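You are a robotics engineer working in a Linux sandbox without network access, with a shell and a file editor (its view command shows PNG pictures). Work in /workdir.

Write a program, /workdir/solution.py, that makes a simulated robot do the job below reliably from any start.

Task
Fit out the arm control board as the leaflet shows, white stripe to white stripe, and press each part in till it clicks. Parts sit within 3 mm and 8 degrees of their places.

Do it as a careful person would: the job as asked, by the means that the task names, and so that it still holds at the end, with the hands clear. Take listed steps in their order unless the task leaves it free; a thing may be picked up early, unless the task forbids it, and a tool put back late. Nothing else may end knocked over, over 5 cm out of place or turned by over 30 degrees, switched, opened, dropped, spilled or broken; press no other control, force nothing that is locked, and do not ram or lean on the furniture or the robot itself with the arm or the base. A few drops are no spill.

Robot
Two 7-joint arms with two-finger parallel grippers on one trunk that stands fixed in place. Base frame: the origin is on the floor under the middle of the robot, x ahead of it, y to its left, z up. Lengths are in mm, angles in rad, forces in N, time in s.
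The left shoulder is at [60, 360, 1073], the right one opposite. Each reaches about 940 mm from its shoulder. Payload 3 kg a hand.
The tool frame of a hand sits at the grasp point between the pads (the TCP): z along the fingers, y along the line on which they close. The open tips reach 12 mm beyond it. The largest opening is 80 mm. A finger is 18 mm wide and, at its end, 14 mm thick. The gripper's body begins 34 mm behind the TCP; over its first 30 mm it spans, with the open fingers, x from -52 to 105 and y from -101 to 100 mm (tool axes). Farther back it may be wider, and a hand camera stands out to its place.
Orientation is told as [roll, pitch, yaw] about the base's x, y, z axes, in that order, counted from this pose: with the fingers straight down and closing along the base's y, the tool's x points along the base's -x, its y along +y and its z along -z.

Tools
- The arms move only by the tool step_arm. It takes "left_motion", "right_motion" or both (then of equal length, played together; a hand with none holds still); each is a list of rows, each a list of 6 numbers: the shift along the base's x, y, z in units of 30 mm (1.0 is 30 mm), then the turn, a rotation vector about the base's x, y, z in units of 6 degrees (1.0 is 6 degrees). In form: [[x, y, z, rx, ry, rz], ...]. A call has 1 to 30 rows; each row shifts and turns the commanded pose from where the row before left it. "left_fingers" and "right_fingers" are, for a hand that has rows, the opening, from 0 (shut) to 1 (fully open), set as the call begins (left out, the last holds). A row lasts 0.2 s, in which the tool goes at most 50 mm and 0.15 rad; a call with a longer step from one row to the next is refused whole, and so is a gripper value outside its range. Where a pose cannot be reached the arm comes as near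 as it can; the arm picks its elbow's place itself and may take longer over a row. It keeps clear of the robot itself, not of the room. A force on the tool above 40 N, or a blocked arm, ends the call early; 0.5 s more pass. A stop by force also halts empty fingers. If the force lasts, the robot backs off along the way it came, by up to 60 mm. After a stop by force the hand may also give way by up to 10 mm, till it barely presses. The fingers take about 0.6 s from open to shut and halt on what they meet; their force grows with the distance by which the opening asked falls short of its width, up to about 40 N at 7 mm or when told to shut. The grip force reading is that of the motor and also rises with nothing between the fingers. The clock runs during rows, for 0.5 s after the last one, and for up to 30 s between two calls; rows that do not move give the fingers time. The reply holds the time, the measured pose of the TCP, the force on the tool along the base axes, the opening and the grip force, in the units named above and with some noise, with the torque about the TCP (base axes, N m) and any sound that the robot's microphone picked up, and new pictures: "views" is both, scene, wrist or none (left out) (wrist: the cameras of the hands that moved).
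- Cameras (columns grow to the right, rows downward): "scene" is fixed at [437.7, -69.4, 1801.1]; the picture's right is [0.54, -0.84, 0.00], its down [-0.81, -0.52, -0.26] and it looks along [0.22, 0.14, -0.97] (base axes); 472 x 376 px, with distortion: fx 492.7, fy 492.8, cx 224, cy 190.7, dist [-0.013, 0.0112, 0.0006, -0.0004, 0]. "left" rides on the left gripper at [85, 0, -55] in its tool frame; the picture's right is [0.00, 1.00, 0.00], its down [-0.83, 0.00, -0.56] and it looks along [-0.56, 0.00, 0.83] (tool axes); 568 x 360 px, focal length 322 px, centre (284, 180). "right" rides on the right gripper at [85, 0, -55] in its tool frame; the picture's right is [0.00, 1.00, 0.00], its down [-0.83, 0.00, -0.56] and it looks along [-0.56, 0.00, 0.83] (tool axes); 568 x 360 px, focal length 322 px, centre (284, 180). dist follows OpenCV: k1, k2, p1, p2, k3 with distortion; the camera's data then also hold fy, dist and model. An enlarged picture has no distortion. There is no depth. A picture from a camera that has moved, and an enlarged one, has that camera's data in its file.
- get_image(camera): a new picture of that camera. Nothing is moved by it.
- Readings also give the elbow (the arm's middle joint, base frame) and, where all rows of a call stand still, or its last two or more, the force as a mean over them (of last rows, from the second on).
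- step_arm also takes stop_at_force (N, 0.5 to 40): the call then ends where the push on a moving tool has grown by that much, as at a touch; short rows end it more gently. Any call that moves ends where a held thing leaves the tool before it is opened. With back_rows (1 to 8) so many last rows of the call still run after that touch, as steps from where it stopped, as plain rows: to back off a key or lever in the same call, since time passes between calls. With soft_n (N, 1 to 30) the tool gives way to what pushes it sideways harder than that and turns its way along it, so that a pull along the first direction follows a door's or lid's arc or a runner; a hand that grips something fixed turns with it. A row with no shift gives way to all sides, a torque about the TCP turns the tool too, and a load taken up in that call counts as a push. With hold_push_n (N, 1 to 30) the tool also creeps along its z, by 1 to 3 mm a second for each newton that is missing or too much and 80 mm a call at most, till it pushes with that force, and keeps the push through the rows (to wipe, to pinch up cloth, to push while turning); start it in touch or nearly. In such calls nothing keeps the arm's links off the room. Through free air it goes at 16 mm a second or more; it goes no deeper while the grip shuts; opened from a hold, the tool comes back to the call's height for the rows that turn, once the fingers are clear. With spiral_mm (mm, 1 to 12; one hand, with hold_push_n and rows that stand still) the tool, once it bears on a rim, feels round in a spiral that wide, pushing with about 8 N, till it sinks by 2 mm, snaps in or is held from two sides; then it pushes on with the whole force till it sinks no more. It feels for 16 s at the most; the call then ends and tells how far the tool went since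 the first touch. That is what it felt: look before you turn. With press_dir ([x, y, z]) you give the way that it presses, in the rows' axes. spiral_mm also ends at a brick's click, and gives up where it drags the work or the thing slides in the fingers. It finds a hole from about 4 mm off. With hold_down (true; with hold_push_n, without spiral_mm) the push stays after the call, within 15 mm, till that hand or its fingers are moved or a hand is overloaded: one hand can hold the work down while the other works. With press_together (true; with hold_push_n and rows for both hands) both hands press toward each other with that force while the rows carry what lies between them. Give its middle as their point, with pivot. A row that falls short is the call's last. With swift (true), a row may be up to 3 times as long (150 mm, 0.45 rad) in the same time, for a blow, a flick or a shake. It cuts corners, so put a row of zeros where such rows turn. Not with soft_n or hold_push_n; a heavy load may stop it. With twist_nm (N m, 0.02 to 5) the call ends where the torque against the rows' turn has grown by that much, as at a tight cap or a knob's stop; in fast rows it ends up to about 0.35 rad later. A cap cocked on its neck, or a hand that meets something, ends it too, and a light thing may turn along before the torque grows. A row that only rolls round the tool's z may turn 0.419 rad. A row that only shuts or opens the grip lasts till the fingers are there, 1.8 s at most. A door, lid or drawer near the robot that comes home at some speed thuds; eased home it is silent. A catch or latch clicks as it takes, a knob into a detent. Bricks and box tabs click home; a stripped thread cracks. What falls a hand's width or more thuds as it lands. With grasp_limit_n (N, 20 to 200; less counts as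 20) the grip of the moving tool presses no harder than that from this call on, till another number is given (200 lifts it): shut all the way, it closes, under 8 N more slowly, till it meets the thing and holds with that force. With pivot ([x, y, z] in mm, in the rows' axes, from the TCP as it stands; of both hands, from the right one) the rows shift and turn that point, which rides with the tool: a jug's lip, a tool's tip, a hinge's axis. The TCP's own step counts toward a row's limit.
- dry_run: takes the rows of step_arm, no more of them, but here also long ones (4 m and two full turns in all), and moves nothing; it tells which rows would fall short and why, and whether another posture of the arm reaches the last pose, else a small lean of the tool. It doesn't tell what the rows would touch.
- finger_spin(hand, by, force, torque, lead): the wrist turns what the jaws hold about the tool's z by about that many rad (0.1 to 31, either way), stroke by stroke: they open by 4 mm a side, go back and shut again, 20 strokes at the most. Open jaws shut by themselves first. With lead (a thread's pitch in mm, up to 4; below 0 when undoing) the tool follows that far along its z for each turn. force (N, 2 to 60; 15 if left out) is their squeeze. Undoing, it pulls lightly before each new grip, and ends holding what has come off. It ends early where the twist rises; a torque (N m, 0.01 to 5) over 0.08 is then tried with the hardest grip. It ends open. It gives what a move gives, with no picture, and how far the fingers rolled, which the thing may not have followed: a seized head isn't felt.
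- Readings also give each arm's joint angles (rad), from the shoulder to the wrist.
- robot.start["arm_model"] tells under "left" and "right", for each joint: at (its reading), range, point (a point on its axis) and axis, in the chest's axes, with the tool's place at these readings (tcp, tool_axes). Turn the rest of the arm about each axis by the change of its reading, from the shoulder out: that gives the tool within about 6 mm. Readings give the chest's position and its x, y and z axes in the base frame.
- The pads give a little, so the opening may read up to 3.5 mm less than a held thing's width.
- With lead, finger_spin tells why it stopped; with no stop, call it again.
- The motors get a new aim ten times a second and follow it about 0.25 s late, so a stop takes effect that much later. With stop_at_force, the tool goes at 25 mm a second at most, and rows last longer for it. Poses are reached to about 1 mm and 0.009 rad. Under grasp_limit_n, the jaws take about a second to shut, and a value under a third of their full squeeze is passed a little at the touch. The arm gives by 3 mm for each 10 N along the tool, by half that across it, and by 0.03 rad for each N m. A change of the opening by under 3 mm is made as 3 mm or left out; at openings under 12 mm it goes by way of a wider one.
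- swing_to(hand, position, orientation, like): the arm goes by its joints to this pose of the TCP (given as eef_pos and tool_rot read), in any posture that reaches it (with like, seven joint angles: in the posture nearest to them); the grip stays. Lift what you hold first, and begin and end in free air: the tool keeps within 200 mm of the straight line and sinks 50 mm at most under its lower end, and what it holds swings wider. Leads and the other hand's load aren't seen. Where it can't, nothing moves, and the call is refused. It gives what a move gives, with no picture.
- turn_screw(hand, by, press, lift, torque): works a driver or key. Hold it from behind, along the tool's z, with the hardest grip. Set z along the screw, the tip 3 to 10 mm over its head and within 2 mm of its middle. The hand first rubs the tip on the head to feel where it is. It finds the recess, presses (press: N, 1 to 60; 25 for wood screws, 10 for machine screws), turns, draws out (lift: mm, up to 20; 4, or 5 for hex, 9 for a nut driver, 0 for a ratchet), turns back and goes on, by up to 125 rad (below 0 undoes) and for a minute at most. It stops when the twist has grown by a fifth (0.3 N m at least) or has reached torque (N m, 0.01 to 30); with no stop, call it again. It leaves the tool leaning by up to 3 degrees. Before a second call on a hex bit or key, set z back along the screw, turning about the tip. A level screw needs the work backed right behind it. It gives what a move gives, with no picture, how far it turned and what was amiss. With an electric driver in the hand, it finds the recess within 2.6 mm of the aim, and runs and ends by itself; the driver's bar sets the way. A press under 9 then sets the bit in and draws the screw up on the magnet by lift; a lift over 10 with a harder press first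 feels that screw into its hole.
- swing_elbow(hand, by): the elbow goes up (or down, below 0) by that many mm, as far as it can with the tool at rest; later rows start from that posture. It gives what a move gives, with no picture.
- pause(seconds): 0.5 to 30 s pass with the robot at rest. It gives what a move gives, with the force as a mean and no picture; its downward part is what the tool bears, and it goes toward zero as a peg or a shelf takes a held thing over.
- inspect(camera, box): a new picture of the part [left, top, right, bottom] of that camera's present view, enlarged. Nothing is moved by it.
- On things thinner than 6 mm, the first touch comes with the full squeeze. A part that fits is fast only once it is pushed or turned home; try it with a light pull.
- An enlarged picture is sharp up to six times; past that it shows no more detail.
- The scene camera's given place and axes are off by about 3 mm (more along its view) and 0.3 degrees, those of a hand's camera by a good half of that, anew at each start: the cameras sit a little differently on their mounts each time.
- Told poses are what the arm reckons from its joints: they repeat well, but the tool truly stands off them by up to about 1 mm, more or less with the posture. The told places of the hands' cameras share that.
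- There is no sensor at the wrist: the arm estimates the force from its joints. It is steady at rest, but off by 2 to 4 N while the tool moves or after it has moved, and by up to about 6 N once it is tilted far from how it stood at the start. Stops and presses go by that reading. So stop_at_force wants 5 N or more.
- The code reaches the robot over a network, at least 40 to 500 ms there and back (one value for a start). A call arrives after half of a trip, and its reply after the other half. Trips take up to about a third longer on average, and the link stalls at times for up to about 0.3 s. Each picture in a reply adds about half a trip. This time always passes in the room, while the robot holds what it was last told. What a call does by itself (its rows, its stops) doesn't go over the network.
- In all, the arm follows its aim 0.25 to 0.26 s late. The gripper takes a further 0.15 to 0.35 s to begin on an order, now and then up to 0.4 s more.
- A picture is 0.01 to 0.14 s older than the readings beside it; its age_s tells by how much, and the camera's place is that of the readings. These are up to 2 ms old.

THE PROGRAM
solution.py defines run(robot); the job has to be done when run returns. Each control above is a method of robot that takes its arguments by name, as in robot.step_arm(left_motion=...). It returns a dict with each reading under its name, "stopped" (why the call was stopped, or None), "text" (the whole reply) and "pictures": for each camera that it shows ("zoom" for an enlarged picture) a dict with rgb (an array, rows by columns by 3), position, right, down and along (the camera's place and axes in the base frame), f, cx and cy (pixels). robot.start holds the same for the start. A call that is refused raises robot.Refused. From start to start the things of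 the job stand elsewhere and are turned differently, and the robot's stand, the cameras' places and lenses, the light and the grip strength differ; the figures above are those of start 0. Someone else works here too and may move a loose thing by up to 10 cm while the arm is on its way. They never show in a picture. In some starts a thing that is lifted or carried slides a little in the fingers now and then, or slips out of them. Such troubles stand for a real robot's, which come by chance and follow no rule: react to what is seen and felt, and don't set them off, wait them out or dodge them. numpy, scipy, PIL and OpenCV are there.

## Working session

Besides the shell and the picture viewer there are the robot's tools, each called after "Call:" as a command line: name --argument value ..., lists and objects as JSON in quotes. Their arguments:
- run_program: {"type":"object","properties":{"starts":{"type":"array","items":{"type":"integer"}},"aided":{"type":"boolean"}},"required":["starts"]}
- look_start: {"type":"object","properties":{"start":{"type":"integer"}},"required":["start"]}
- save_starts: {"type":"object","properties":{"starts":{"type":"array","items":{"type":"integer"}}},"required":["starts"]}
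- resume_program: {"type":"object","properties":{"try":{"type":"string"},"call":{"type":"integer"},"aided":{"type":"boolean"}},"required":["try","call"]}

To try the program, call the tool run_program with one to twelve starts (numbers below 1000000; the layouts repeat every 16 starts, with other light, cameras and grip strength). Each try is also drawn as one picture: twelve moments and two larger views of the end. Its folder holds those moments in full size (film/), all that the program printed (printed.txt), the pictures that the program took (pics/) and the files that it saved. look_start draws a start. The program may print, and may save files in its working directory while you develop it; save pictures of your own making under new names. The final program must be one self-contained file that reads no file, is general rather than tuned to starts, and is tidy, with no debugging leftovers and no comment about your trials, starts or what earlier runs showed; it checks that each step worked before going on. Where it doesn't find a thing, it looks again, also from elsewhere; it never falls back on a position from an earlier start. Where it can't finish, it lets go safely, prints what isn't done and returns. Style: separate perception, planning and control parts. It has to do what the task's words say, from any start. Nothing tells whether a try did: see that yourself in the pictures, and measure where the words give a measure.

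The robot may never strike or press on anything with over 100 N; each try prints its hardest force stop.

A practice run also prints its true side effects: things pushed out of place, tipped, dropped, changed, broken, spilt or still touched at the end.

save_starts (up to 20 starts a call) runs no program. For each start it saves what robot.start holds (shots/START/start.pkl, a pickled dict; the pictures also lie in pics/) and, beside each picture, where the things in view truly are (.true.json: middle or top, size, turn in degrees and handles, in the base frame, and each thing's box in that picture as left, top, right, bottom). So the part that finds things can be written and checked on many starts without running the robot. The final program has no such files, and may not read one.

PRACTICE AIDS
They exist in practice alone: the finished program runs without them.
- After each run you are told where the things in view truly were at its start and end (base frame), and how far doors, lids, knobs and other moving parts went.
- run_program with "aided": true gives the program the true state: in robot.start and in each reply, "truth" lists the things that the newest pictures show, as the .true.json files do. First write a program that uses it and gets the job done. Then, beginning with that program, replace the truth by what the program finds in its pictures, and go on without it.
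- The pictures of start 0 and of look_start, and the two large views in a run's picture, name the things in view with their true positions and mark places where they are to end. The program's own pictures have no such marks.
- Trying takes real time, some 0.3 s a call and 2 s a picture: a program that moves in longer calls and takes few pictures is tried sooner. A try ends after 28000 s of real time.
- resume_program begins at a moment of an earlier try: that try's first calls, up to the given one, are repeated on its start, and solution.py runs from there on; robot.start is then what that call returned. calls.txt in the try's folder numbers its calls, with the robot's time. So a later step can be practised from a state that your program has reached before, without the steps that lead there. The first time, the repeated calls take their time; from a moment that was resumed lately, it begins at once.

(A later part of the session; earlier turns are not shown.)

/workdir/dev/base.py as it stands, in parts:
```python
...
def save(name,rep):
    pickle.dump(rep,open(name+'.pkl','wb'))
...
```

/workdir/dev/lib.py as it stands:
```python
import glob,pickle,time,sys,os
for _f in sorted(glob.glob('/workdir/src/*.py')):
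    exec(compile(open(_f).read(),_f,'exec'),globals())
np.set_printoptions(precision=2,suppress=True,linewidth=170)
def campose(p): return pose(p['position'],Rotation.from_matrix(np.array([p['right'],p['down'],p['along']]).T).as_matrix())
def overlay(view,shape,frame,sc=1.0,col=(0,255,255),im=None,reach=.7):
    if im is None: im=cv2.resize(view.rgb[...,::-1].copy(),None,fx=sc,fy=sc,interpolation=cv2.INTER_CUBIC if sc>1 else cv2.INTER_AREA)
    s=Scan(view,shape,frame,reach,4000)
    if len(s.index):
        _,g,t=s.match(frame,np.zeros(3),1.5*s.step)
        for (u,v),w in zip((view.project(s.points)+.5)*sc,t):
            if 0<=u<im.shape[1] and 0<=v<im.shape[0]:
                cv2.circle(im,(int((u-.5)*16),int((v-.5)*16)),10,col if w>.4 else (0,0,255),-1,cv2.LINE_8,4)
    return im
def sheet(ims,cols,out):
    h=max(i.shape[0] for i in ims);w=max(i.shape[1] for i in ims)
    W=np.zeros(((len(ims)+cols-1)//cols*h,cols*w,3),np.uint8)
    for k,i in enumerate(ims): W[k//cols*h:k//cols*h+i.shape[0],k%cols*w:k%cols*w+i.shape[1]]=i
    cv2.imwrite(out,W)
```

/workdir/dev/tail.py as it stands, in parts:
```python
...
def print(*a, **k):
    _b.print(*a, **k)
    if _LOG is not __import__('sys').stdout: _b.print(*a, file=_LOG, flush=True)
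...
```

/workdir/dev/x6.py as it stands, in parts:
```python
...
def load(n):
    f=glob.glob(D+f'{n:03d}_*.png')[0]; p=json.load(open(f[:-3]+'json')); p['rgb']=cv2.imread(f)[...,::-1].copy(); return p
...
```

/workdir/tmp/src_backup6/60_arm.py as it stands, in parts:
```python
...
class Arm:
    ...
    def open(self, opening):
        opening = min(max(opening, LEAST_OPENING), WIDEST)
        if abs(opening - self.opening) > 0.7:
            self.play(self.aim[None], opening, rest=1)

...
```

View /workdir/runs/039_start89/film.png

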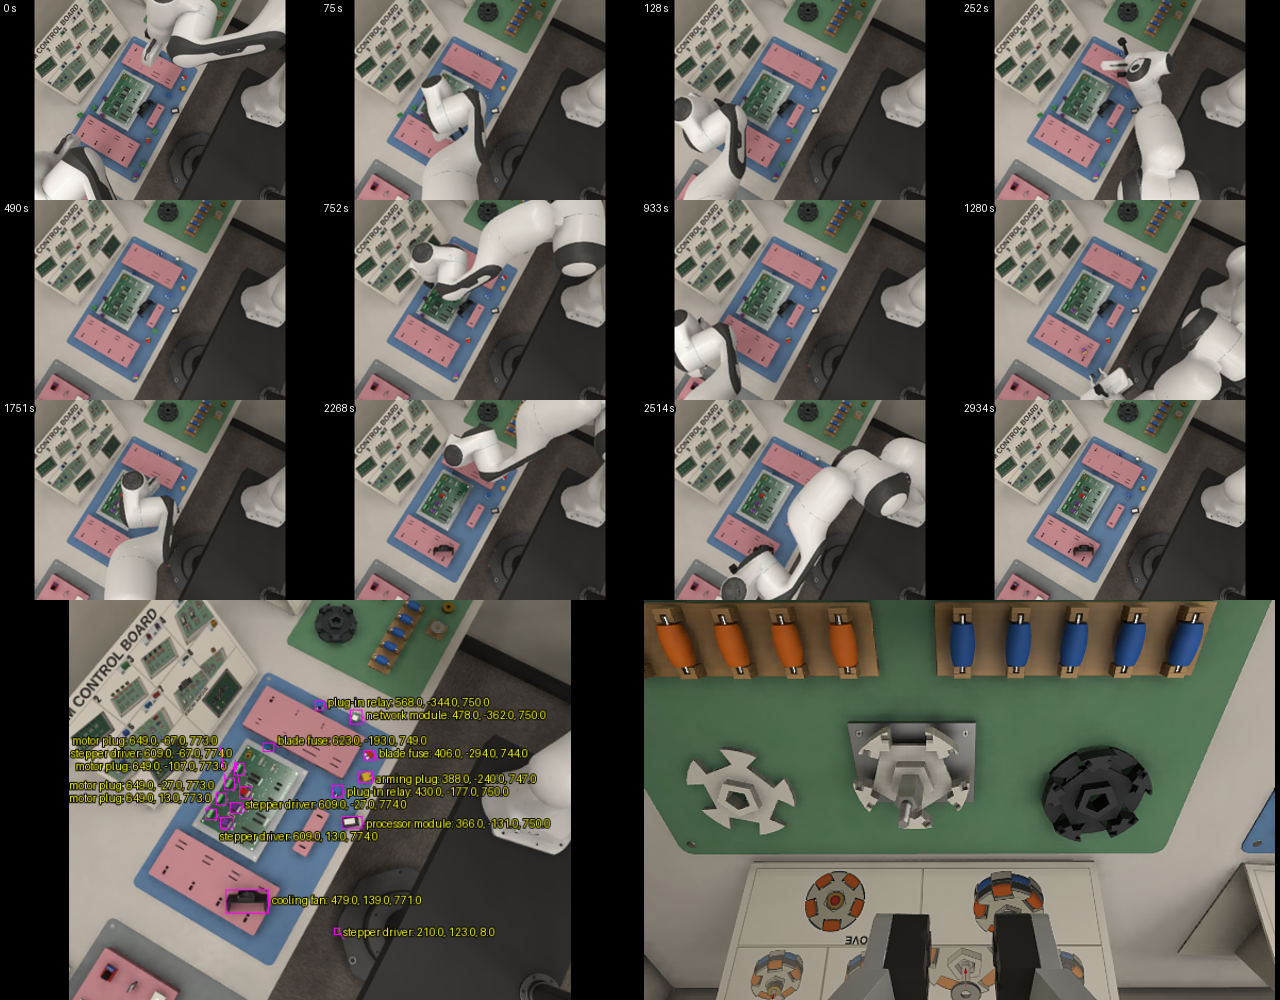

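```bash
cd /workdir; cat dev/sheet.py; cat > /tmp/t1.py <<'EOF'
import json,glob,numpy as np,sys
run=sys.argv[1]
T={int(l.split()[0]):l.split()[1] for l in open(f'runs/{run}/calls.txt')}
for f in sorted(glob.glob(f'runs/{run}/pics/*_*.json'),key=lambda f:int(f.split('/')[-1].split('_')[0])):
    if 'true' in f: continue
    n=int(f.split('/')[-1].split('_')[0])
    if not int(sys.argv[2])<=n<=int(sys.argv[3]): continue
    d=json.load(open(f))
    p=np.array(d['position']);a=np.array(d['along'])
    im=(284,180)
    r=a+np.array(d['right'])*(284-d['cx'])/d['f']+np.array(d['down'])*(180-d['cy'])/d['f']
    g=p+r*(750-p[2])/r[2]
    print(n,T.get(n),f.split('_')[-1][:-5],p.round(),g.round()[:2],round(d['f']))
EOF
python /tmp/t1.py 039_start89 440 960
```

```text
import glob,os,sys
from PIL import Image, ImageDraw
run,a,b=sys.argv[1],int(sys.argv[2]),int(sys.argv[3])
fs=sorted(glob.glob(f'/workdir/runs/{run}/pics/*.png'),key=lambda f:int(os.path.basename(f).split('_')[0]))[a:b or None]
sheet=Image.new('RGB',(6*284,(len(fs)+5)//6*180))
for c,f in enumerate(fs):
    im=Image.open(f).convert('RGB').resize((284,180),Image.LANCZOS)
    ImageDraw.Draw(im).text((2,2),os.path.basename(f),fill=(255,255,0))
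    sheet.paste(im,(c%6*284,c//6*180))
sheet.save('/workdir/tmp/last.png')
454 802.5 zoom [ 649. -191.  881.] [648. -57.] 504
455 804.7 zoom [612.  94. 942.] [ 662. -196.] 1157
459 809.2 zoom [ 648. -192.  854.] [649. -86.] 504
460 809.8 zoom [612.  94. 941.] [ 654. -149.] 1233
468 820.6 zoom [ 650. -192.  890.] [649. -84.] 680
474 833.1 zoom [341. 275. 866.] [381. 208.] 529
479 844.9 zoom [338. 280. 867.] [385. 200.] 489
487 862.2 zoom [ 426.  106. 1131.] [359.  39.] 781
488 864.7 zoom [ 426.  106. 1131.] [359. 176.] 778
489 865.2 zoom [ 426.  106. 1131.] [495.  39.] 778
490 866.0 zoom [ 426.  106. 1131.] [496. 176.] 781
493 873.9 zoom [ 551.  116. 1131.] [411.  22.] 778
494 876.6 zoom [ 551.  116. 1131.] [411. 212.] 778
495 877.0 zoom [ 551.  116. 1131.] [551.  21.] 778
496 877.8 zoom [ 551.  116. 1131.] [551. 212.] 781
498 881.0 zoom [ 551.  116. 1131.] [691.  21.] 778
499 885.4 zoom [ 551.  116. 1131.] [691. 212.] 778
502 889.1 zoom [ 551. -246. 1131.] [ 427. -341.] 781
503 891.4 zoom [ 551. -246. 1131.] [ 425. -150.] 781
504 891.8 zoom [ 551. -246. 1131.] [ 552. -341.] 778
505 895.5 zoom [ 551. -246. 1131.] [ 551. -150.] 781
506 898.0 zoom [ 551. -246. 1131.] [ 678. -341.] 778
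507 898.4 zoom [ 551. -246. 1131.] [ 675. -150.] 778
510 902.9 zoom [ 375.   67. 1086.] [469.  48.] 624
511 907.4 zoom [ 375.   67. 1086.] [408. 209.] 674
512 910.8 zoom [ 375.   67. 1086.] [548.  19.] 756
513 911.3 zoom [ 375.   67. 1086.] [548. 209.] 802
514 912.0 zoom [ 375.   67. 1086.] [690.  19.] 888
515 915.4 zoom [ 375.   67. 1086.] [690. 210.] 933
518 923.2 zoom [386. 312. 960.] [386. 313.] 794
521 927.7 zoom [508. 382. 905.] [387. 313.] 794
524 935.9 zoom [450. 313. 960.] [449. 313.] 794
527 940.0 zoom [379. 191. 907.] [448. 313.] 798
531 949.1 zoom [529. 310. 960.] [528. 311.] 794
534 953.5 zoom [529. 171. 907.] [528. 312.] 794
537 955.4 zoom [578. 310. 960.] [578. 309.] 792
540 961.4 zoom [509. 189. 907.] [579. 312.] 799
543 963.1 zoom [484. 311. 961.] [484. 312.] 798
546 965.0 zoom [483. 171. 908.] [483. 313.] 799
549 970.2 zoom [504. 312. 960.] [504. 312.] 798
552 975.2 zoom [504. 172. 906.] [504. 313.] 794
556 984.6 zoom [608. 310. 960.] [608. 310.] 792
559 993.0 zoom [608. 171. 907.] [607. 311.] 798
562 997.3 zoom [641. 310. 960.] [642. 309.] 798
565 1005.7 zoom [573. 190. 907.] [643. 312.] 798
568 1010.1 zoom [655. 309. 960.] [654. 310.] 794
571 1018.5 zoom [585. 190. 907.] [654. 313.] 795
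574 1026.0 zoom [665. 311. 960.] [667. 310.] 794
577 1035.1 zoom [598. 190. 907.] [667. 312.] 794
581 1042.6 zoom [679. 310. 960.] [679. 310.] 788
584 1051.0 zoom [608. 190. 906.] [679. 311.] 794
589 1059.8 zoom [ 377. -291. 1089.] [ 447. -345.] 626
590 1063.1 zoom [ 377. -291. 1089.] [ 441. -145.] 672
591 1063.5 zoom [ 377. -291. 1089.] [ 550. -341.] 756
592 1064.1 zoom [ 377. -291. 1089.] [ 550. -149.] 799
593 1064.8 zoom [ 377. -291. 1089.] [ 693. -341.] 883
594 1065.4 zoom [ 377. -291. 1089.] [ 692. -149.] 927
597 1068.2 zoom [ 552.  -53. 1095.] [416.  14.] 698
598 1070.7 zoom [ 552.  -53. 1095.] [413. 202.] 858
599 1071.1 zoom [ 552.  -53. 1095.] [553.  13.] 698
600 1071.9 zoom [ 552.  -53. 1095.] [553. 204.] 862
601 1074.7 zoom [ 552.  -53. 1095.] [677.  51.] 698
602 1075.1 zoom [ 552.  -53. 1095.] [693. 204.] 862
605 1089.3 zoom [393. 309. 962.] [393. 309.] 794
608 1093.5 zoom [324. 191. 910.] [395. 315.] 792
612 1098.8 zoom [462. 307. 961.] [462. 308.] 794
615 1108.0 zoom [322. 311. 910.] [466. 311.] 794
618 1113.9 zoom [434. 310. 961.] [434. 310.] 794
621 1121.5 zoom [294. 313. 910.] [438. 313.] 792
624 1125.0 zoom [521. 309. 961.] [520. 309.] 794
627 1131.7 zoom [381. 312. 910.] [524. 313.] 794
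630 1138.1 zoom [572. 312. 960.] [572. 311.] 788
633 1143.2 zoom [505. 193. 909.] [576. 318.] 794
637 1151.2 zoom [591. 311. 962.] [592. 311.] 798
640 1158.2 zoom [661. 190. 910.] [590. 314.] 798
643 1162.3 zoom [704. 310. 962.] [706. 310.] 794
646 1164.6 zoom [775. 189. 908.] [705. 313.] 794
649 1170.1 zoom [ 628. -102. 1097.] [ 406. -338.] 912
650 1171.5 zoom [ 628. -102. 1097.] [ 431. -148.] 767
651 1171.9 zoom [ 628. -102. 1097.] [ 547. -338.] 850
652 1176.2 zoom [ 628. -102. 1097.] [ 548. -146.] 706
653 1179.1 zoom [ 628. -102. 1097.] [ 672. -339.] 788
654 1181.2 zoom [ 628. -102. 1097.] [ 649. -144.] 647
657 1186.8 zoom [ 645. -147.  989.] [ 647. -147.] 794
660 1194.7 zoom [578. -26. 937.] [ 660. -170.] 798
665 1202.5 zoom [616. -31. 883.] [682. -17.] 520
675 1220.4 zoom [615. -32. 884.] [709. -11.] 473
681 1237.7 zoom [496. 130. 880.] [  323. -2939.] 700
682 1238.2 zoom [ 485. -120.  868.] [  501. -3361.] 475
696 1268.1 zoom [609. 121. 854.] [609. -73.] 528
697 1270.0 zoom [ 474. -106.  871.] [760. 139.] 891
705 1280.9 zoom [611. 121. 826.] [609. -20.] 525
706 1286.1 zoom [ 474. -106.  871.] [669.  60.] 947
719 1315.0 zoom [612. 134. 858.] [609. -19.] 702
723 1321.3 zoom [565.  81. 870.] [647.  51.] 532
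735 1342.4 zoom [641.  52. 966.] [641.  52.] 794
738 1350.6 zoom [521. -16. 913.] [647.  57.] 794
745 1369.0 zoom [734.  29. 869.] [628.  57.] 554
754 1384.4 zoom [729.  18. 871.] [600.  59.] 521
760 1397.2 zoom [571. 105. 877.] [446. 155.] 520
763 1404.6 zoom [478. 141. 974.] [478. 141.] 795
767 1412.7 zoom [356. 209. 918.] [487. 133.] 794
773 1433.7 zoom [410. 176. 880.] [487. 135.] 532
782 1453.4 zoom [405. 181. 881.] [493. 130.] 490
788 1463.2 zoom [ 432. -136.  947.] [595. 174.] 682
789 1464.6 zoom [480.  86. 890.] [ 477. -292.] 486
807 1505.0 zoom [698. -27. 880.] [562. -28.] 510
808 1506.3 zoom [406. -27. 943.] [706. -26.] 1150
815 1515.2 zoom [699. -27. 854.] [592. -28.] 512
816 1516.5 zoom [406. -27. 943.] [655. -28.] 1233
830 1543.7 zoom [698. -28. 890.] [585. -27.] 690
838 1551.4 zoom [450. -24. 864.] [409.  45.] 529
844 1554.1 zoom [453. -26. 867.] [403.  51.] 493
850 1568.7 zoom [ 429. -138.  946.] [599. 177.] 694
851 1569.2 zoom [477.  86. 890.] [ 485. -301.] 491
867 1591.2 zoom [697. -66. 881.] [562. -68.] 508
868 1595.4 zoom [493. 136. 892.] [ 695. -215.] 1170
876 1605.7 zoom [698. -69. 853.] [592. -68.] 509
877 1609.4 zoom [493. 136. 892.] [ 644. -126.] 1220
891 1622.7 zoom [697. -68. 890.] [585. -67.] 690
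894 1628.2 zoom [ 547.  113. 1133.] [445.  39.] 781
895 1628.7 zoom [ 547.  113. 1133.] [407. 208.] 781
896 1629.4 zoom [ 547.  113. 1133.] [548.  17.] 783
897 1629.9 zoom [ 547.  113. 1133.] [548. 209.] 778
898 1630.5 zoom [ 547.  113. 1133.] [688.  17.] 783
899 1631.2 zoom [ 547.  113. 1133.] [651. 186.] 781
902 1636.0 zoom [388. 308. 962.] [390. 308.] 798
927 1682.0 zoom [456. 192. 910.] [386. 314.] 794
930 1689.7 zoom [453. 309. 962.] [453. 310.] 798
933 1693.8 zoom [333. 379. 908.] [456. 308.] 794
936 1700.9 zoom [ 548. -243. 1133.] [ 408. -338.] 781
937 1704.2 zoom [ 548. -243. 1133.] [ 421. -170.] 783
938 1704.7 zoom [ 548. -243. 1133.] [ 549. -337.] 781
939 1705.4 zoom [ 548. -243. 1133.] [ 547. -147.] 778
940 1706.0 zoom [ 548. -243. 1133.] [ 674. -312.] 778
941 1706.6 zoom [ 548. -243. 1133.] [ 689. -146.] 778
944 1709.3 zoom [ 370.  159. 1087.] [457.  47.] 674
945 1711.7 zoom [ 370.  159. 1087.] [409. 201.] 626
946 1712.1 zoom [ 370.  159. 1087.] [544.  18.] 802
947 1712.9 zoom [ 370.  159. 1087.] [543. 208.] 757
948 1715.7 zoom [ 370.  159. 1087.] [685.  18.] 933
949 1716.1 zoom [ 370.  159. 1087.] [676. 204.] 883
952 1730.2 zoom [ 366. -242. 1087.] [ 405. -330.] 644
953 1731.8 zoom [ 366. -242. 1087.] [ 405. -153.] 647
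954 1732.2 zoom [ 366. -242. 1087.] [ 546. -337.] 778
955 1737.3 zoom [ 366. -242. 1087.] [ 546. -146.] 781
956 1737.7 zoom [ 366. -242. 1087.] [ 687. -337.] 914
957 1739.4 zoom [ 366. -242. 1087.] [ 685. -146.] 919
960 1746.8 zoom [ 547.  -50. 1097.] [406.  16.] 698
```

```bash
cd /workdir; python - <<'EOF'
from PIL import Image
fs=['474','479','487','488']
s=Image.new('RGB',(1136,720))
for i,n in enumerate(fs): s.paste(Image.open(f'runs/039_start89/pics/{n}_zoom.png').convert('RGB').resize((568,360)),(i%2*568,i//2*360))
s.save('tmp/a.png')
EOF
sed -n 468,490p runs/039_start89/calls.txt; grep -n "" runs/039_start89/printed.txt | head; cat src/55_grasp.py
```

```text
468 820.6 s inspect
469 825.2 s dry_run
470 828.0 s step_arm
471 828.4 s inspect
472 829.2 s dry_run
473 832.5 s step_arm
474 833.1 s inspect
475 837.9 s dry_run
476 841.3 s step_arm
477 841.8 s inspect
478 842.6 s dry_run
479 844.9 s step_arm
480 845.3 s inspect
481 849.6 s dry_run
482 852.3 s step_arm
483 852.7 s inspect
484 853.6 s dry_run
485 857.0 s step_arm
486 857.4 s inspect
487 862.2 s dry_run
488 864.7 s step_arm
489 865.2 s inspect
490 866.0 s dry_run
1:purple stepper driver at (14, 78) on the board: the arm was stopped on its way
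2:purple stepper driver at (14, 78) on the board: the purple stepper driver slipped from the fingers
3:purple stepper driver at (14, 38) on the board: the fingers did not close on the part
4:purple stepper driver at (14, -42) on the board: no such part could be found and grasped
5:purple stepper driver at (14, -42) on the board: no such part could be found and grasped
6:Not done: purple stepper driver at (14, -42) on the board
7:Not done: processor module at (-40, 78) on the board
8:Not done: network module at (-44, 33) on the board
9:Not done: relay at (-44, -12) on the board
10:Not done: relay at (-44, -52) on the board


PLAY, GIVE, LEAST_OPENING = 2.0, 2.0, 12.5
STANDOFF = 45.0


@dataclass
class Grasps:
    """Rows of grasps.

    tools: the hand's pose in the frame of the part.  family: shared by grasps that differ by a shift alone.
    area: what each pad bears on.  lever: how far that lies beside the axis along which the part is pressed home.
    """
    tools: np.ndarray
    width: np.ndarray
    family: np.ndarray
    area: np.ndarray
    lever: np.ndarray
    cost: np.ndarray
    number: np.ndarray

    @staticmethod
    def stack(groups):
        columns = [np.concatenate(column) for column in zip(*groups)]
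        return Grasps(*columns, np.arange(len(columns[0])))

    def __getitem__(self, index):
        return Grasps(*(column[index] for column in vars(self).values()))

    def __len__(self):
        return len(self.width)

    def charged(self, cost):
        """The grasps at a higher cost, cheapest first, without those that cost too much."""
        total = self.cost + cost
        order = np.argsort(total, kind="stable")
        return replace(self, cost=total)[order[total[order] < 50]]

    def hands(self, play=PLAY):
        """The boxes that the hand fills while it closes from some play on each side."""
        opening = np.maximum(self.width + 2 * play, LEAST_OPENING)
        return hand_boxes(opening, (opening - self.width) / 2).placed(self.tools)


def pad_points():
    """Points on a pad's face, as (x, z), with the area that each stands for; two grooves cross the face."""
    x, z = (a.ravel() for a in np.meshgrid(np.arange(-8.25, 8.3, 1.1), np.arange(-5.1, 11.5, 1.1)))
    area = 1.21 * np.where((np.abs(x) < 3) | (np.abs(z - 3) < 3), 0.4, 1.0) * (np.abs(x) + z < 17.8)
    return np.column_stack([x, z]), area


@cache
def grasps_of(kind):
    """All grasps in which the pads squeeze two opposite faces of a part and touch nothing else of it."""
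    points, areas = pad_points()
    found = []
    faces = [(Boxes.from_limits(box), "xyz".index(name)) for box, names in kind.grips for name in names]
    for (box, axis), angle in itertools.product(faces, range(0, 360, 15)):
        closing = np.eye(3)[axis]
        along = from_rotvec(np.radians(angle) * closing) @ np.roll(closing, 1)
        axes = np.column_stack([np.cross(closing, along), closing, along])
        step = (1.0 if angle % 90 == 0 else 1.5) * (2 if kind is FAN else 1)
        wide, _, deep = box.half @ np.abs(axes)
        sideways = np.arange(0, wide + 6.5, step)
        depths = deep - 0.45 - TIP - step * np.arange(-8 // step, 2 * deep / step)
        offsets = np.array(list(itertools.product(np.r_[-sideways[:0:-1], sideways], depths)))
        spots = (offsets[:, None] + points) @ axes[:, ::2].T
        bearing = np.clip(np.where(closing, 9, box.half - np.abs(spots)).min(2) + 0.5, 0, 1) * areas
        area = bearing.sum(1)
        middle = box.centre + (bearing[..., None] * spots).sum(1) / np.maximum(area, 1e-6)[:, None]
        lever = np.linalg.norm(middle[:, :2], axis=1) if axis < 2 else np.full(len(area), 99.0)
        tools, width = pose(box.centre + offsets @ axes[:, ::2].T, axes), 2 * box.half[axis]
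        hand = Boxes.from_limits(hand_limits(width + 12.4, 6) + (-0.8, 0.8, 0, 0, -30, 0.6))
        good = (area > 7) & (bearing[:, points[:, 1] < TIP - 1].sum(1) > 1)
        good[good] = gaps(hand.placed(tools[good]), kind.boxes, 1).min(1) > 0
        for roll in (0, 180):
            same = np.ones(good.sum())
            found.append((tools[good] @ pose(rotation=turn("z", roll)), width * same, len(found) * same,
                          area[good], lever[good], 0 * same))
    return Grasps.stack(found)


def pinches_of(part):
    """Grasps from above across whatever stands out of a part as it lies, good enough to move it elsewhere.

    Thin pins would dig into a pad, so a grasp that bears on them is a last resort.
    """
    shape = part.kind.shape
    points = np.vstack([shape.corners, shape.edge_points[:900]])
    points, on_pin = points - shape.middle, (points[:, 2] < -1) & (GOLD in shape.colours)
    leans = ((0, 0), (0, 18), (0, -18), (0, 35), (0, -35), (15, 0), (-15, 0), (30, 0), (-30, 0))
    found = []
    for yaw, tilt in itertools.product(np.arange(0, 180, 7.5), leans):
        axes = part.pose[:3, :3].T @ Rotation.from_euler("ZXY", (yaw, *tilt), degrees=True).as_matrix() @ DOWNWARD
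        x, y, z = (points @ axes).T
        depths = z.max() - 0.4 - TIP - np.array([0, 1, 2, 3.5, 5, 7, 9, 12])
        offsets = np.array(list(itertools.product(np.arange(-8, 9, 2.0), depths)))
        beside, ahead = np.abs(x - offsets[:, :1]), z - offsets[:, 1:]
        on_pad = (beside < PAD_HALF + 0.7) & (ahead > PAD_BACK) & (ahead < TIP + 0.5)
        well_on = (beside < PAD_HALF - 1.6) & (ahead > PAD_BACK + 2) & (ahead < TIP - 1.3)
        reach, spans, pricks = [], [], False
        for outward in pair(y):
            reach.append(np.where(on_pad, outward, -99).max(1))
            touch = well_on & (outward > reach[-1][:, None] - 0.7)
            pricks |= (on_pad & on_pin & (outward > reach[-1][:, None] - 1.5)).any(1)
            spans.append([[np.where(touch, way * along, -999).max(1) for way in pair(1)] for along in (x, z)])
        first, second = np.array(spans)
        apart = np.linalg.norm((-first - second[:, ::-1]).max(1).clip(0), axis=0)
        width = reach[0] + reach[1]
        skew = np.degrees(np.arctan2(apart, width))
        good = (skew < 33) & (width > 4) & (width < 66)
        middles = np.column_stack([offsets[:, 0], (reach[1] - reach[0]) / 2, offsets[:, 1]])
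        tools, width = pose(shape.middle + middles[good] @ axes.T, axes), width[good]
        cost = (skew / 20) ** 2 + (offsets[:, 0] / 10) ** 2 + 0.07 * (depths[0] - offsets[:, 1])
        cost = cost[good] + 1 + (tilt[0] / 35) ** 2 + 10 * pricks[good]
        for roll in (0, 180):
            same = np.ones(len(width))
            found.append((tools @ pose(rotation=turn("z", roll)), width, len(found) * same, 30 * same, 99 * same, cost))
    return Grasps.stack(found)


def tightness(gap, scale):
    """Cost of passing things at a gap; none from 2.5 times the scale on."""
    return np.where(gap > 0.15 * scale, (scale / np.maximum(gap, 1e-3) - 0.4).clip(0), np.inf)


def crowding(hands, obstacles):
    """Cost of hands among obstacles.  The fingertips may come down very near what lies below them."""
    cost = np.full(len(hands.centre), np.inf)
    obstacles = obstacles.near(hands.centre[:, 0].mean(0), 330) if len(cost) else obstacles
    free = np.flatnonzero(gaps(hands[:, :4], obstacles, 1).min(1, initial=1) > 0.2)
    raised = hands[free]
    raised.centre[:, :4] += 3 * UP
    gap = gaps(raised, obstacles, 10)
    cost[free] = tightness(gap[:, :8].min(1, initial=9), 1.25) + tightness(gap[:, 8:].min(1, initial=99) - 1.5, 3.3)
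    return cost


def strain(arm, tools, obstacles):
    """Cost of reaching these poses and of backing off from them."""
    ends = np.concatenate([tools, shifted(backed(tools, 25), 25 * UP)])
    joints, room = arm.chain.solve(ends)
    clear = gaps(arm_boxes(arm, ends, joints, hand_boxes(20)[:0]), obstacles, 20).min(1)
    room = np.where(clear > 12, room, -1).reshape(2, -1).min(0)
    across = (-arm.sign * tools[:, 1, 3] - 170).clip(0) / 120
    return np.where(room > 0.04, 4 * (0.3 - room).clip(0) + across, np.inf)


def by_family(grasps, judge):
    """A cost judged on the first grasp of each family alone."""
    if not len(grasps):
        return np.zeros(0)
    _, first, member = np.unique(grasps.family, return_index=True, return_inverse=True)
    return judge(grasps[first])[member]


def lean(tools):
    """How far the fingers point away from straight down, in degrees."""
    return np.degrees(np.arccos(np.clip(-tools[..., 2, 2], -1, 1)))


def picking_grasps(arm, part, grasps, obstacles):
    """Those of the grasps by which an arm can pick a part up."""
    tilt = lean(part.pose @ grasps.tools)
    grasps = grasps.charged(np.where(tilt < 62, 0.5 * (tilt / 40) ** 2 + 22 / grasps.area, np.inf))
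    grasps = grasps.charged(by_family(grasps, lambda some: strain(arm, part.pose @ some.tools, obstacles)))
    return grasps.charged(crowding(replace(grasps, tools=part.pose @ grasps.tools).hands(), obstacles))


def pressing_grasps(arm, grasps, seat_poses, obstacles):
    """Those of the grasps with which an arm can press a part into one of these poses."""
    tilt = lean(grasps.tools)
    grasps = grasps.charged(np.where(tilt < 47, (tilt / 30) ** 2 + 50 / grasps.area + (grasps.lever / 4) ** 2, np.inf))
    grasps = grasps[grasps.cost < 7]
    costs = []
    for frame in seat_poses:
        cost = by_family(grasps, lambda some: strain(arm, frame @ some.tools, obstacles))
        near = np.isfinite(cost)
        cost[near] += crowding(replace(grasps, tools=frame @ grasps.tools)[near].hands(2.5), obstacles)
        costs.append(cost)
    return grasps.charged(np.min(costs, 0))


def plan_station(giver, taker, give, take, bench):
    """A pose of the part at which both arms can hold it with these grasps, and its cost; None if there is none."""
    across = unit(take.tools[:3, 2] - give.tools[:3, 2])
    above = unit(-take.tools[:3, 2] - give.tools[:3, 2] + 1e-3 * (give.tools[:3, 0] + give.tools[:3, 1]))
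    above = unit(above - across * (above @ across))
    level = np.array([giver.sign * np.cross(across, above), giver.sign * across, above])
    angles = list(itertools.product((0, -25, 25, -50, 50), (0, -20, 20), range(0, 360, 20)))
    rotations = Rotation.from_euler("ZXY", angles, degrees=True).as_matrix() @ level
    rotations = rotations[np.maximum(lean(rotations @ give.tools[:3, :3]), lean(rotations @ take.tools[:3, :3])) < 102]
    obstacles = bench.obstacles()
    hands = [hand_boxes(grasp.width + 12) for grasp in (give, take)]
    for height in (110, 150, 200):
        places = apply(bench.board, [(-110, 0, height), (-30, 0, height)])
        places[:, 1] *= 0.3
        frames = pose(places[:, None], rotations).reshape(-1, 4, 4)
        for grasp, hand in zip((give, take), hands):
            frames = frames[gaps(hand.placed(frames @ grasp.tools), obstacles, 20).min(1, initial=20) > 16]
        cost, arms = np.zeros(len(frames)), []
        for arm, grasp, hand in zip((giver, taker), (give, take), hands):
            if not len(frames):
                break
            tools = np.concatenate([frames @ grasp.tools, backed(frames @ grasp.tools, STANDOFF)])
            joints, room = arm.chain.solve(tools)
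            arms.append(arm_boxes(arm, tools[:len(frames)], joints[:len(frames)], hand))
            clear = gaps(arms[-1][:, -2:], obstacles, 20).min(1) > 18
            room = room.reshape(2, -1).min(0)
            away = np.abs(joints[:len(frames)] - arm.chain.REST).sum(1)
            cost += np.where(clear & (room > 0.1), 3 * (0.4 - room).clip(0) + 0.05 * away, np.inf)
        for index in np.argsort(cost)[:12]:
            ours, theirs = (boxes[index] for boxes in arms)
            if cost[index] < 9 and min(gaps(ours[-2:], theirs, 30).min(), gaps(theirs[-2:], ours, 30).min()) > 20:
                return frames[index], cost[index] + (height - 110) / 200
    return None


def hemming(arm, tools):
    """For poses in free air: no cost if the arm gets there and back off clear of all things, else an endless one."""
    ends = np.concatenate([tools, backed(tools, STANDOFF)])
    joints, room = arm.chain.solve(ends)
    boxes = arm_boxes(arm, ends, joints, hand_boxes(arm.opening))
    clear = np.minimum(gaps(boxes, arm.bench.obstacles(), 20).min(1), gaps(boxes[:, -2:], arm.obstacles(), 20).min(1))
    return np.where(((room > 0.04) & (clear > 11)).reshape(2, -1).all(0), 0, np.inf)


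@dataclass
class Pass:
    """A hand-over: the two grasps, and the pose of the part meanwhile."""
    give: Grasps
    take: Grasps
    station: np.ndarray
    cost: float


def holding_boxes(grasp):
    """The boxes, in the part's frame, that a hand fills while it holds a part and lets go of it."""
    return hand_boxes(grasp.width + 6, 3 + GIVE / 2).placed(grasp.tools)


def meeting_cost(holding, takes):
    """Cost of the nearness of one hand, given as boxes in the part's frame, to the hands of other grasps."""
    gap = gaps(takes.hands(3.0), holding, 8)
    return tightness(gap[:, :8].min(1, initial=9) - 0.6, 1.3) + tightness(gap[:, 8:].min(1, initial=9) - 2, 2.0)


def thinned(grasps, count):
    """At most so many of the grasps of each family, spread over the cheapest of each sideways offset or depth."""
    local = np.round((grasps.tools[:, None, :3, 3] @ grasps.tools[:, :3, :3])[:, 0, ::2], 1)
    keep = np.zeros(len(grasps), bool)
    for column in local.T:
        keep[np.unique(np.column_stack([grasps.family, column]), axis=0, return_index=True)[1]] = True
    return grasps[keep][:count]


def plan_pass(giver, taker, gives, takes, bench, ceiling=12.0):
    """The cheapest hand-over from one of these grasps to one of those; None if none stays below the ceiling."""
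    takes, pairs, best = thinned(takes, 400), [], ceiling
    for give in thinned(gives, 500):
        rivals = takes[give.cost + takes.cost < min(best + 0.8, ceiling)]
        if not len(rivals):
            break
        rivals = rivals[rivals.tools[:, :3, 2] @ give.tools[:3, 2] < 0.3]
        rivals = rivals.charged(give.cost + meeting_cost(holding_boxes(give), rivals))
        for index in np.unique(rivals.family, return_index=True)[1]:
            pairs.append((rivals.cost[index], give, rivals[index]))
            best = min(best, rivals.cost[index])
    plan, tried = None, set()
    for cost, give, take in sorted(pairs, key=lambda entry: entry[0]):
        if cost + 0.3 > (plan.cost if plan else ceiling) or len(tried) > 7:
            break
        if (give.family, take.family) not in tried:
            tried.add((give.family, take.family))
            station = plan_station(giver, taker, give, take, bench)
            if station and (plan is None or cost + station[1] < plan.cost):
                plan = Pass(give, take, station[0], cost + station[1])
    return plan
```

View /workdir/tmp/a.png

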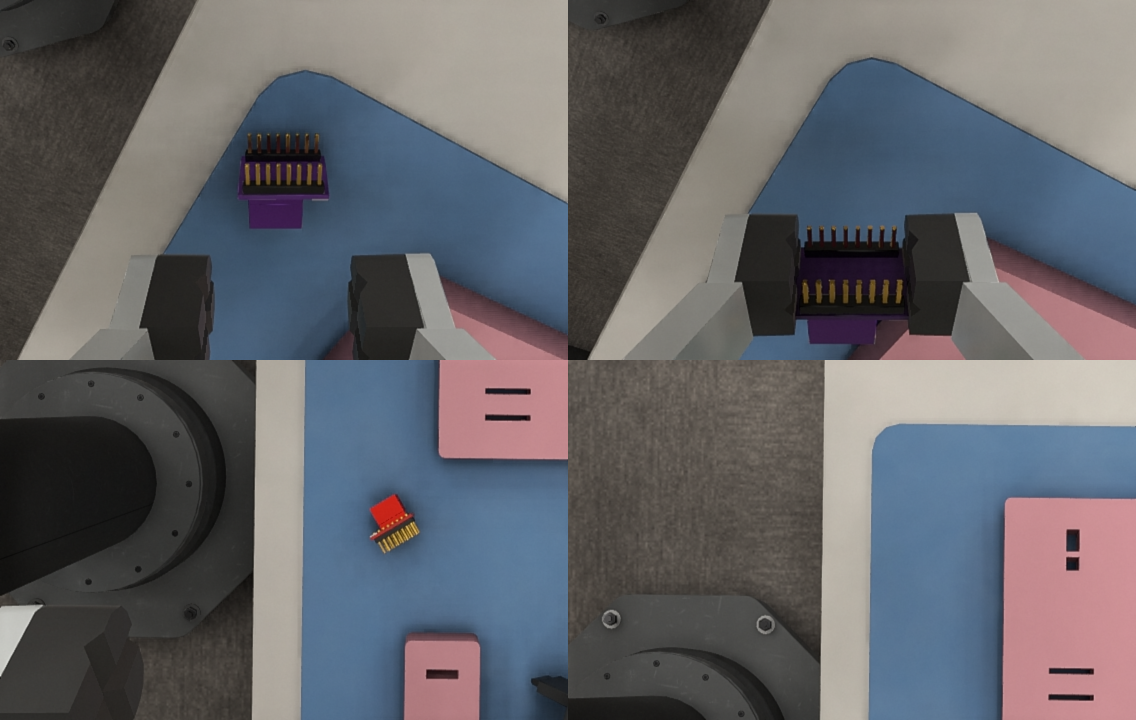

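```bash
cd /workdir; python - <<'EOF'
L=[l.split() for l in open('runs/039_start89/calls.txt')]
k=0
for l in L:
    if l[3]!='dry_run': k+=1
    if 470<=k<=488: print(k,l)
EOF
grep -n "slipped\|stopped" runs/0[23]*_start*/log.txt | grep -v 037 | cut -c1-150 | head -40; cat dev/dropper.py
```

```text
470 ['634', '1145.8', 's', 'step_arm']
470 ['635', '1146.4', 's', 'dry_run']
471 ['636', '1150.9', 's', 'step_arm']
472 ['637', '1151.2', 's', 'inspect']
473 ['638', '1151.9', 's', 'inspect']
474 ['639', '1154.4', 's', 'step_arm']
475 ['640', '1158.2', 's', 'step_arm']
476 ['641', '1159.6', 's', 'step_arm']
477 ['642', '1160.9', 's', 'step_arm']
478 ['643', '1162.3', 's', 'step_arm']
479 ['644', '1163.6', 's', 'step_arm']
480 ['645', '1164.0', 's', 'inspect']
481 ['646', '1164.6', 's', 'inspect']
482 ['647', '1167.5', 's', 'step_arm']
483 ['648', '1168.8', 's', 'step_arm']
484 ['649', '1170.1', 's', 'step_arm']
485 ['650', '1171.5', 's', 'step_arm']
485 ['651', '1171.9', 's', 'dry_run']
486 ['652', '1176.2', 's', 'step_arm']
487 ['653', '1179.1', 's', 'step_arm']
488 ['654', '1181.2', 's', 'step_arm']
runs/020_start25/log.txt:158:[350 597s]   >> stopped in row 13 (left hand): the force on the tool changed by as much as was asked | 
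runs/020_start25/log.txt:190:[399 688s]   >> stopped in row 6 (right hand): the force on the tool changed by as much as was asked | 
runs/020_start25/log.txt:331:[714 1343s]   >> stopped in row 10 (right hand): the arm was blocked (arm near the robot's body) | 
runs/020_start25/log.txt:333:relay at (-44, -52) on the board: the arm was stopped on its way
runs/020_start27/log.txt:305:[672 1111s]   >> stopped in row 1 (left hand): the held thing left the tool | 
runs/020_start27/log.txt:311:10 A fuse at (20, -84) on the board: the 10 A fuse slipped from the fingers
runs/020_start28/log.txt:229:[490 836s]   >> stopped (left hand): the arm was blocked (arm near the other arm) | 
runs/020_start29/log.txt:81:[212 360s]   >> stopped in row 13 (left hand): the force on the tool passed its limit at 40 N (the readings are from after
runs/020_start29/log.txt:234:[522 830s]   >> stopped in row 2 (right hand): the force on the tool passed its limit at 40 N (the readings are from afte
runs/020_start34/log.txt:74:[179 340s]   >> stopped in row 9 (right hand): the held thing left the tool | 
runs/020_start34/log.txt:80:motor plug at (54, 38) on the board: the motor plug slipped from the fingers
runs/020_start36/log.txt:192:[420 724s]   >> stopped in row 11 (right hand): the force on the tool changed by as much as was asked | 
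runs/020_start39/log.txt:49:[124 226s]   >> stopped in row 19 (right hand): the held thing left the tool | 
runs/020_start39/log.txt:51:motor plug at (54, 78) on the board: the arm was stopped on its way
runs/020_start39/log.txt:54:motor plug at (54, 78) on the board: the motor plug slipped from the fingers
runs/020_start39/log.txt:244:[521 833s]   >> stopped in row 11 (left hand): the held thing left the tool | 
runs/020_start39/log.txt:246:purple stepper driver at (14, -42) on the board: the arm was stopped on its way
runs/020_start39/log.txt:249:purple stepper driver at (14, -42) on the board: the purple stepper driver slipped from the fingers
runs/021_start26/log.txt:3:[1 4s] DRY left 17 {'stopped': None, 'text': 'every row is in reach', 'every row is in reach': ''}
runs/024_start41/log.txt:383:[999 1717s]   >> stopped in row 14 (right hand): the held thing left the tool | 
runs/024_start41/log.txt:385:15 A fuse at (-12, -84) on the board: the arm was stopped on its way
runs/024_start41/log.txt:388:15 A fuse at (-12, -84) on the board: the 15 A fuse slipped from the fingers
runs/024_start42/log.txt:281:[763 1116s]   >> stopped in row 16 (right hand): the held thing left the tool | 
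runs/024_start42/log.txt:283:relay at (-44, -12) on the board: the arm was stopped on its way
runs/024_start42/log.txt:287:relay at (-44, -12) on the board: the relay slipped from the fingers
runs/024_start42/log.txt:296:[797 1168s]   >> stopped in row 7 (left hand): the force on the tool changed by as much as was asked | 
runs/024_start43/log.txt:64:[230 325s]   >> stopped in row 1 (left hand): the force on the tool passed its limit at 40 N (the readings are from after 
runs/024_start45/log.txt:188:[541 851s]   >> stopped in row 12 (left hand): the force on the tool changed by as much as was asked | 
runs/024_start45/log.txt:268:[738 1165s]   >> stopped in row 2 (left hand): the force on the tool passed its limit at 40 N (the readings are from afte
runs/024_start46/log.txt:295:[840 1237s]   >> stopped in row 13 (left hand): the force on the tool changed by as much as was asked | 
runs/024_start46/log.txt:302:[853 1261s]   >> stopped in row 9 (left hand): the force on the tool changed by as much as was asked | 
runs/024_start46/log.txt:309:[869 1286s]   >> stopped in row 9 (left hand): the force on the tool changed by as much as was asked | 
runs/024_start51/log.txt:110:[322 511s]   >> stopped in row 7 (left hand): the force on the tool changed by as much as was asked | 
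runs/024_start51/log.txt:300:[822 1249s]   >> stopped in row 1 (left hand): the held thing left the tool | 
runs/024_start53/log.txt:274:[769 1131s]   >> stopped in row 14 (left hand): the force on the tool changed by as much as was asked | 
runs/024_start54/log.txt:69:[238 356s]   >> stopped in row 4 (left hand): the held thing left the tool | 
runs/024_start54/log.txt:71:motor plug at (54, 38) on the board: the arm was stopped on its way
runs/024_start54/log.txt:74:motor plug at (54, 38) on the board: the motor plug slipped from the fingers
runs/024_start54/log.txt:372:[987 1543s]   >> stopped in row 7 (left hand): the held thing left the tool | 
runs/025_start46/log.txt:388:[779 1093s]   >> stopped in row 29 (left hand): the force on the tool changed by as much as was asked | 

_insert0 = Handler.insert
_dropped = set()
def _insert(self, arm, seat, home):
    key = (seat.x, seat.y)
    if key not in _dropped:
        _dropped.add(key)
        rng = np.random.default_rng(int(abs(self.bench.board[0, 3] * 1e4)) + 1000 * len(_dropped))
        hard = seat.kind in (NETWORK, PROCESSOR, FAN)
        if hard or rng.uniform() < DROP_SHARE:
            arm.other.park()
            t = rng.uniform() ** 2
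            station = apply(self.bench.board, (-70, 0, 110))
            at = shifted(home, CLEAR * UP); off = (station - at[:3, 3]) * t + np.r_[rng.normal(0, 8, 2), 3]
            at = shifted(at, off); at[:3, :3] = turn('z', rng.normal(0, 25) * (0.3 + t)) @ at[:3, :3]
            if arm.travel(at @ inverse(arm.held.pose)):
                arm.play(arm.aim[None], arm.opening + 16, rest=3)
                arm.move(backed(arm.aim, 25), 8)
                arm.shut()
                say('DROPPED', seat.kind.name, 'from', apply(inverse(self.bench.board), at[:3, 3]))
                return False
    return _insert0(self, arm, seat, home)
Handler.insert = _insert
DROP_SHARE = 0.6
```

```bash
cd /workdir; cat > dev/pic2call.py <<'EOF'
import glob,sys,os
run=sys.argv[1]
L=[l.split() for l in open(f'/workdir/runs/{run}/calls.txt')]
C=[l for l in L if l[3] in('inspect','get_image')]
P=sorted({int(os.path.basename(f).split('_')[0]) for f in glob.glob(f'/workdir/runs/{run}/pics/*.png')}-{0})
print(len(C),len(P))
for p,c in zip(P,C):
    if int(sys.argv[2])<=p<=int(sys.argv[3]): print(p,c)
EOF
python dev/pic2call.py 039_start89 465 490; grep -n "left the tool" runs/0*/log.txt | wc -l
```

```text
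552 552
468 ['417', '745.4', 's', 'inspect']
474 ['422', '761.3', 's', 'inspect']
479 ['427', '772.0', 's', 'inspect']
487 ['435', '784.6', 's', 'inspect']
488 ['436', '785.3', 's', 'inspect']
489 ['437', '785.9', 's', 'inspect']
490 ['438', '786.4', 's', 'inspect']
28
```

```bash
cd /workdir; sed -n 420,436p runs/039_start89/calls.txt; sed -n 80,140p dev/tail.py; cat dev/build.py; cat dev/ck.py
```

```text
420 756.9 s dry_run
421 760.9 s step_arm
422 761.3 s inspect
423 763.0 s step_arm
424 767.1 s step_arm
425 768.7 s step_arm
426 771.6 s step_arm
427 772.0 s inspect
428 773.5 s dry_run
429 775.0 s step_arm
430 776.3 s step_arm
431 779.1 s step_arm
432 781.4 s step_arm
433 782.0 s dry_run
434 784.3 s step_arm
435 784.6 s inspect
436 785.3 s inspect
            t = _time.time(); r = getattr(s.r, n)(**k); _S['n'] += 1; _S['calltime'] += _time.time() - t
            if r.get('truth'): _S['truth'] = r['truth']
            odd = [l for l in r['text'].split('\n') if l and ('out of reach' in l or not _re.match(r'(time_s|left|right|chest|truth)', l))] if n == 'step_arm' else []
            odd = [o for o in odd if not o.startswith('stops so far')]
            if n == 'dry_run' and 'short' in r['text']: say('  dry', r['text'][:5], r['text'].split('(', 1)[-1][:110])
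            if r['stopped'] or odd: say('  >>', r['stopped'] and r['stopped'].split('; the commanded')[0], '|', ' / '.join(o for o in odd if o != r['stopped'])[:300])
            return r
        return f
_run = run
def run(robot):
    robot = _S['robot'] = _Robot(robot); _S['t0'] = _time.time()
    if 'arm_model' in robot.start:
        _S['start'] = dict(robot.start, pictures={k: dict(p, rgb=np.zeros(p['rgb'].shape[:2] + (0,))) for k, p in robot.start['pictures'].items()})
    try:
        if RESUME:
            job = restore(RESUME, robot); job.scout.prepare = lambda: None; sv = job.scout.survey
            job.scout.survey = lambda *a, **k: None if k.get('rounds') == 2 and not a else sv(*a, **k)
            try: job.work()
            except Trouble as t: print('Stopped', t)
            job.finish()
        else: _run(robot)
    except SystemExit: pass
    except Exception: print(_tb.format_exc())
    say('END calltime', _S['calltime'], 'cpu', _time.process_time(), 'MB', _res.getrusage(0).ru_maxrss // 1024)
import sys,glob
src=''.join(open(f).read() for f in sorted(glob.glob('/workdir/src/*.py')))
if sys.argv[1]=='final':
    src=''.join(l for l in src.splitlines(True) if '#DBG' not in l)
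    import re; src=re.sub(r'\n{4,}','\n\n\n',src)
else:
    resume=next((a for a in sys.argv[2:] if a.endswith('.pkl')),None)
    src+=open('/workdir/dev/tail.py').read()+f'\nRESUME={resume and "/workdir/"+resume!r}\n'+''.join(open('/workdir/dev/'+a).read() for a in sys.argv[2:] if a.endswith('.py'))
compile(src,'solution.py','exec'); open('/workdir/solution.py','w').write(src); print(len(src.splitlines()),'lines')
from lib import *
OFFLINE=True
exec(compile(open('/workdir/dev/tail.py').read(),'tail','exec'),globals())
class _F:
    class Refused(Exception): pass
    start=None
def job_at(run,n):
    fs=sorted(glob.glob(f'/workdir/runs/{run}/ck/[0-9]*.pkl'),key=lambda f:int(f.split('/')[-1][:-4]))
    f=[f for f in fs if int(f.split('/')[-1][:-4])<=n][-1]
    return restore(f,_F())
SEATS=sum(STEPS,[])
```

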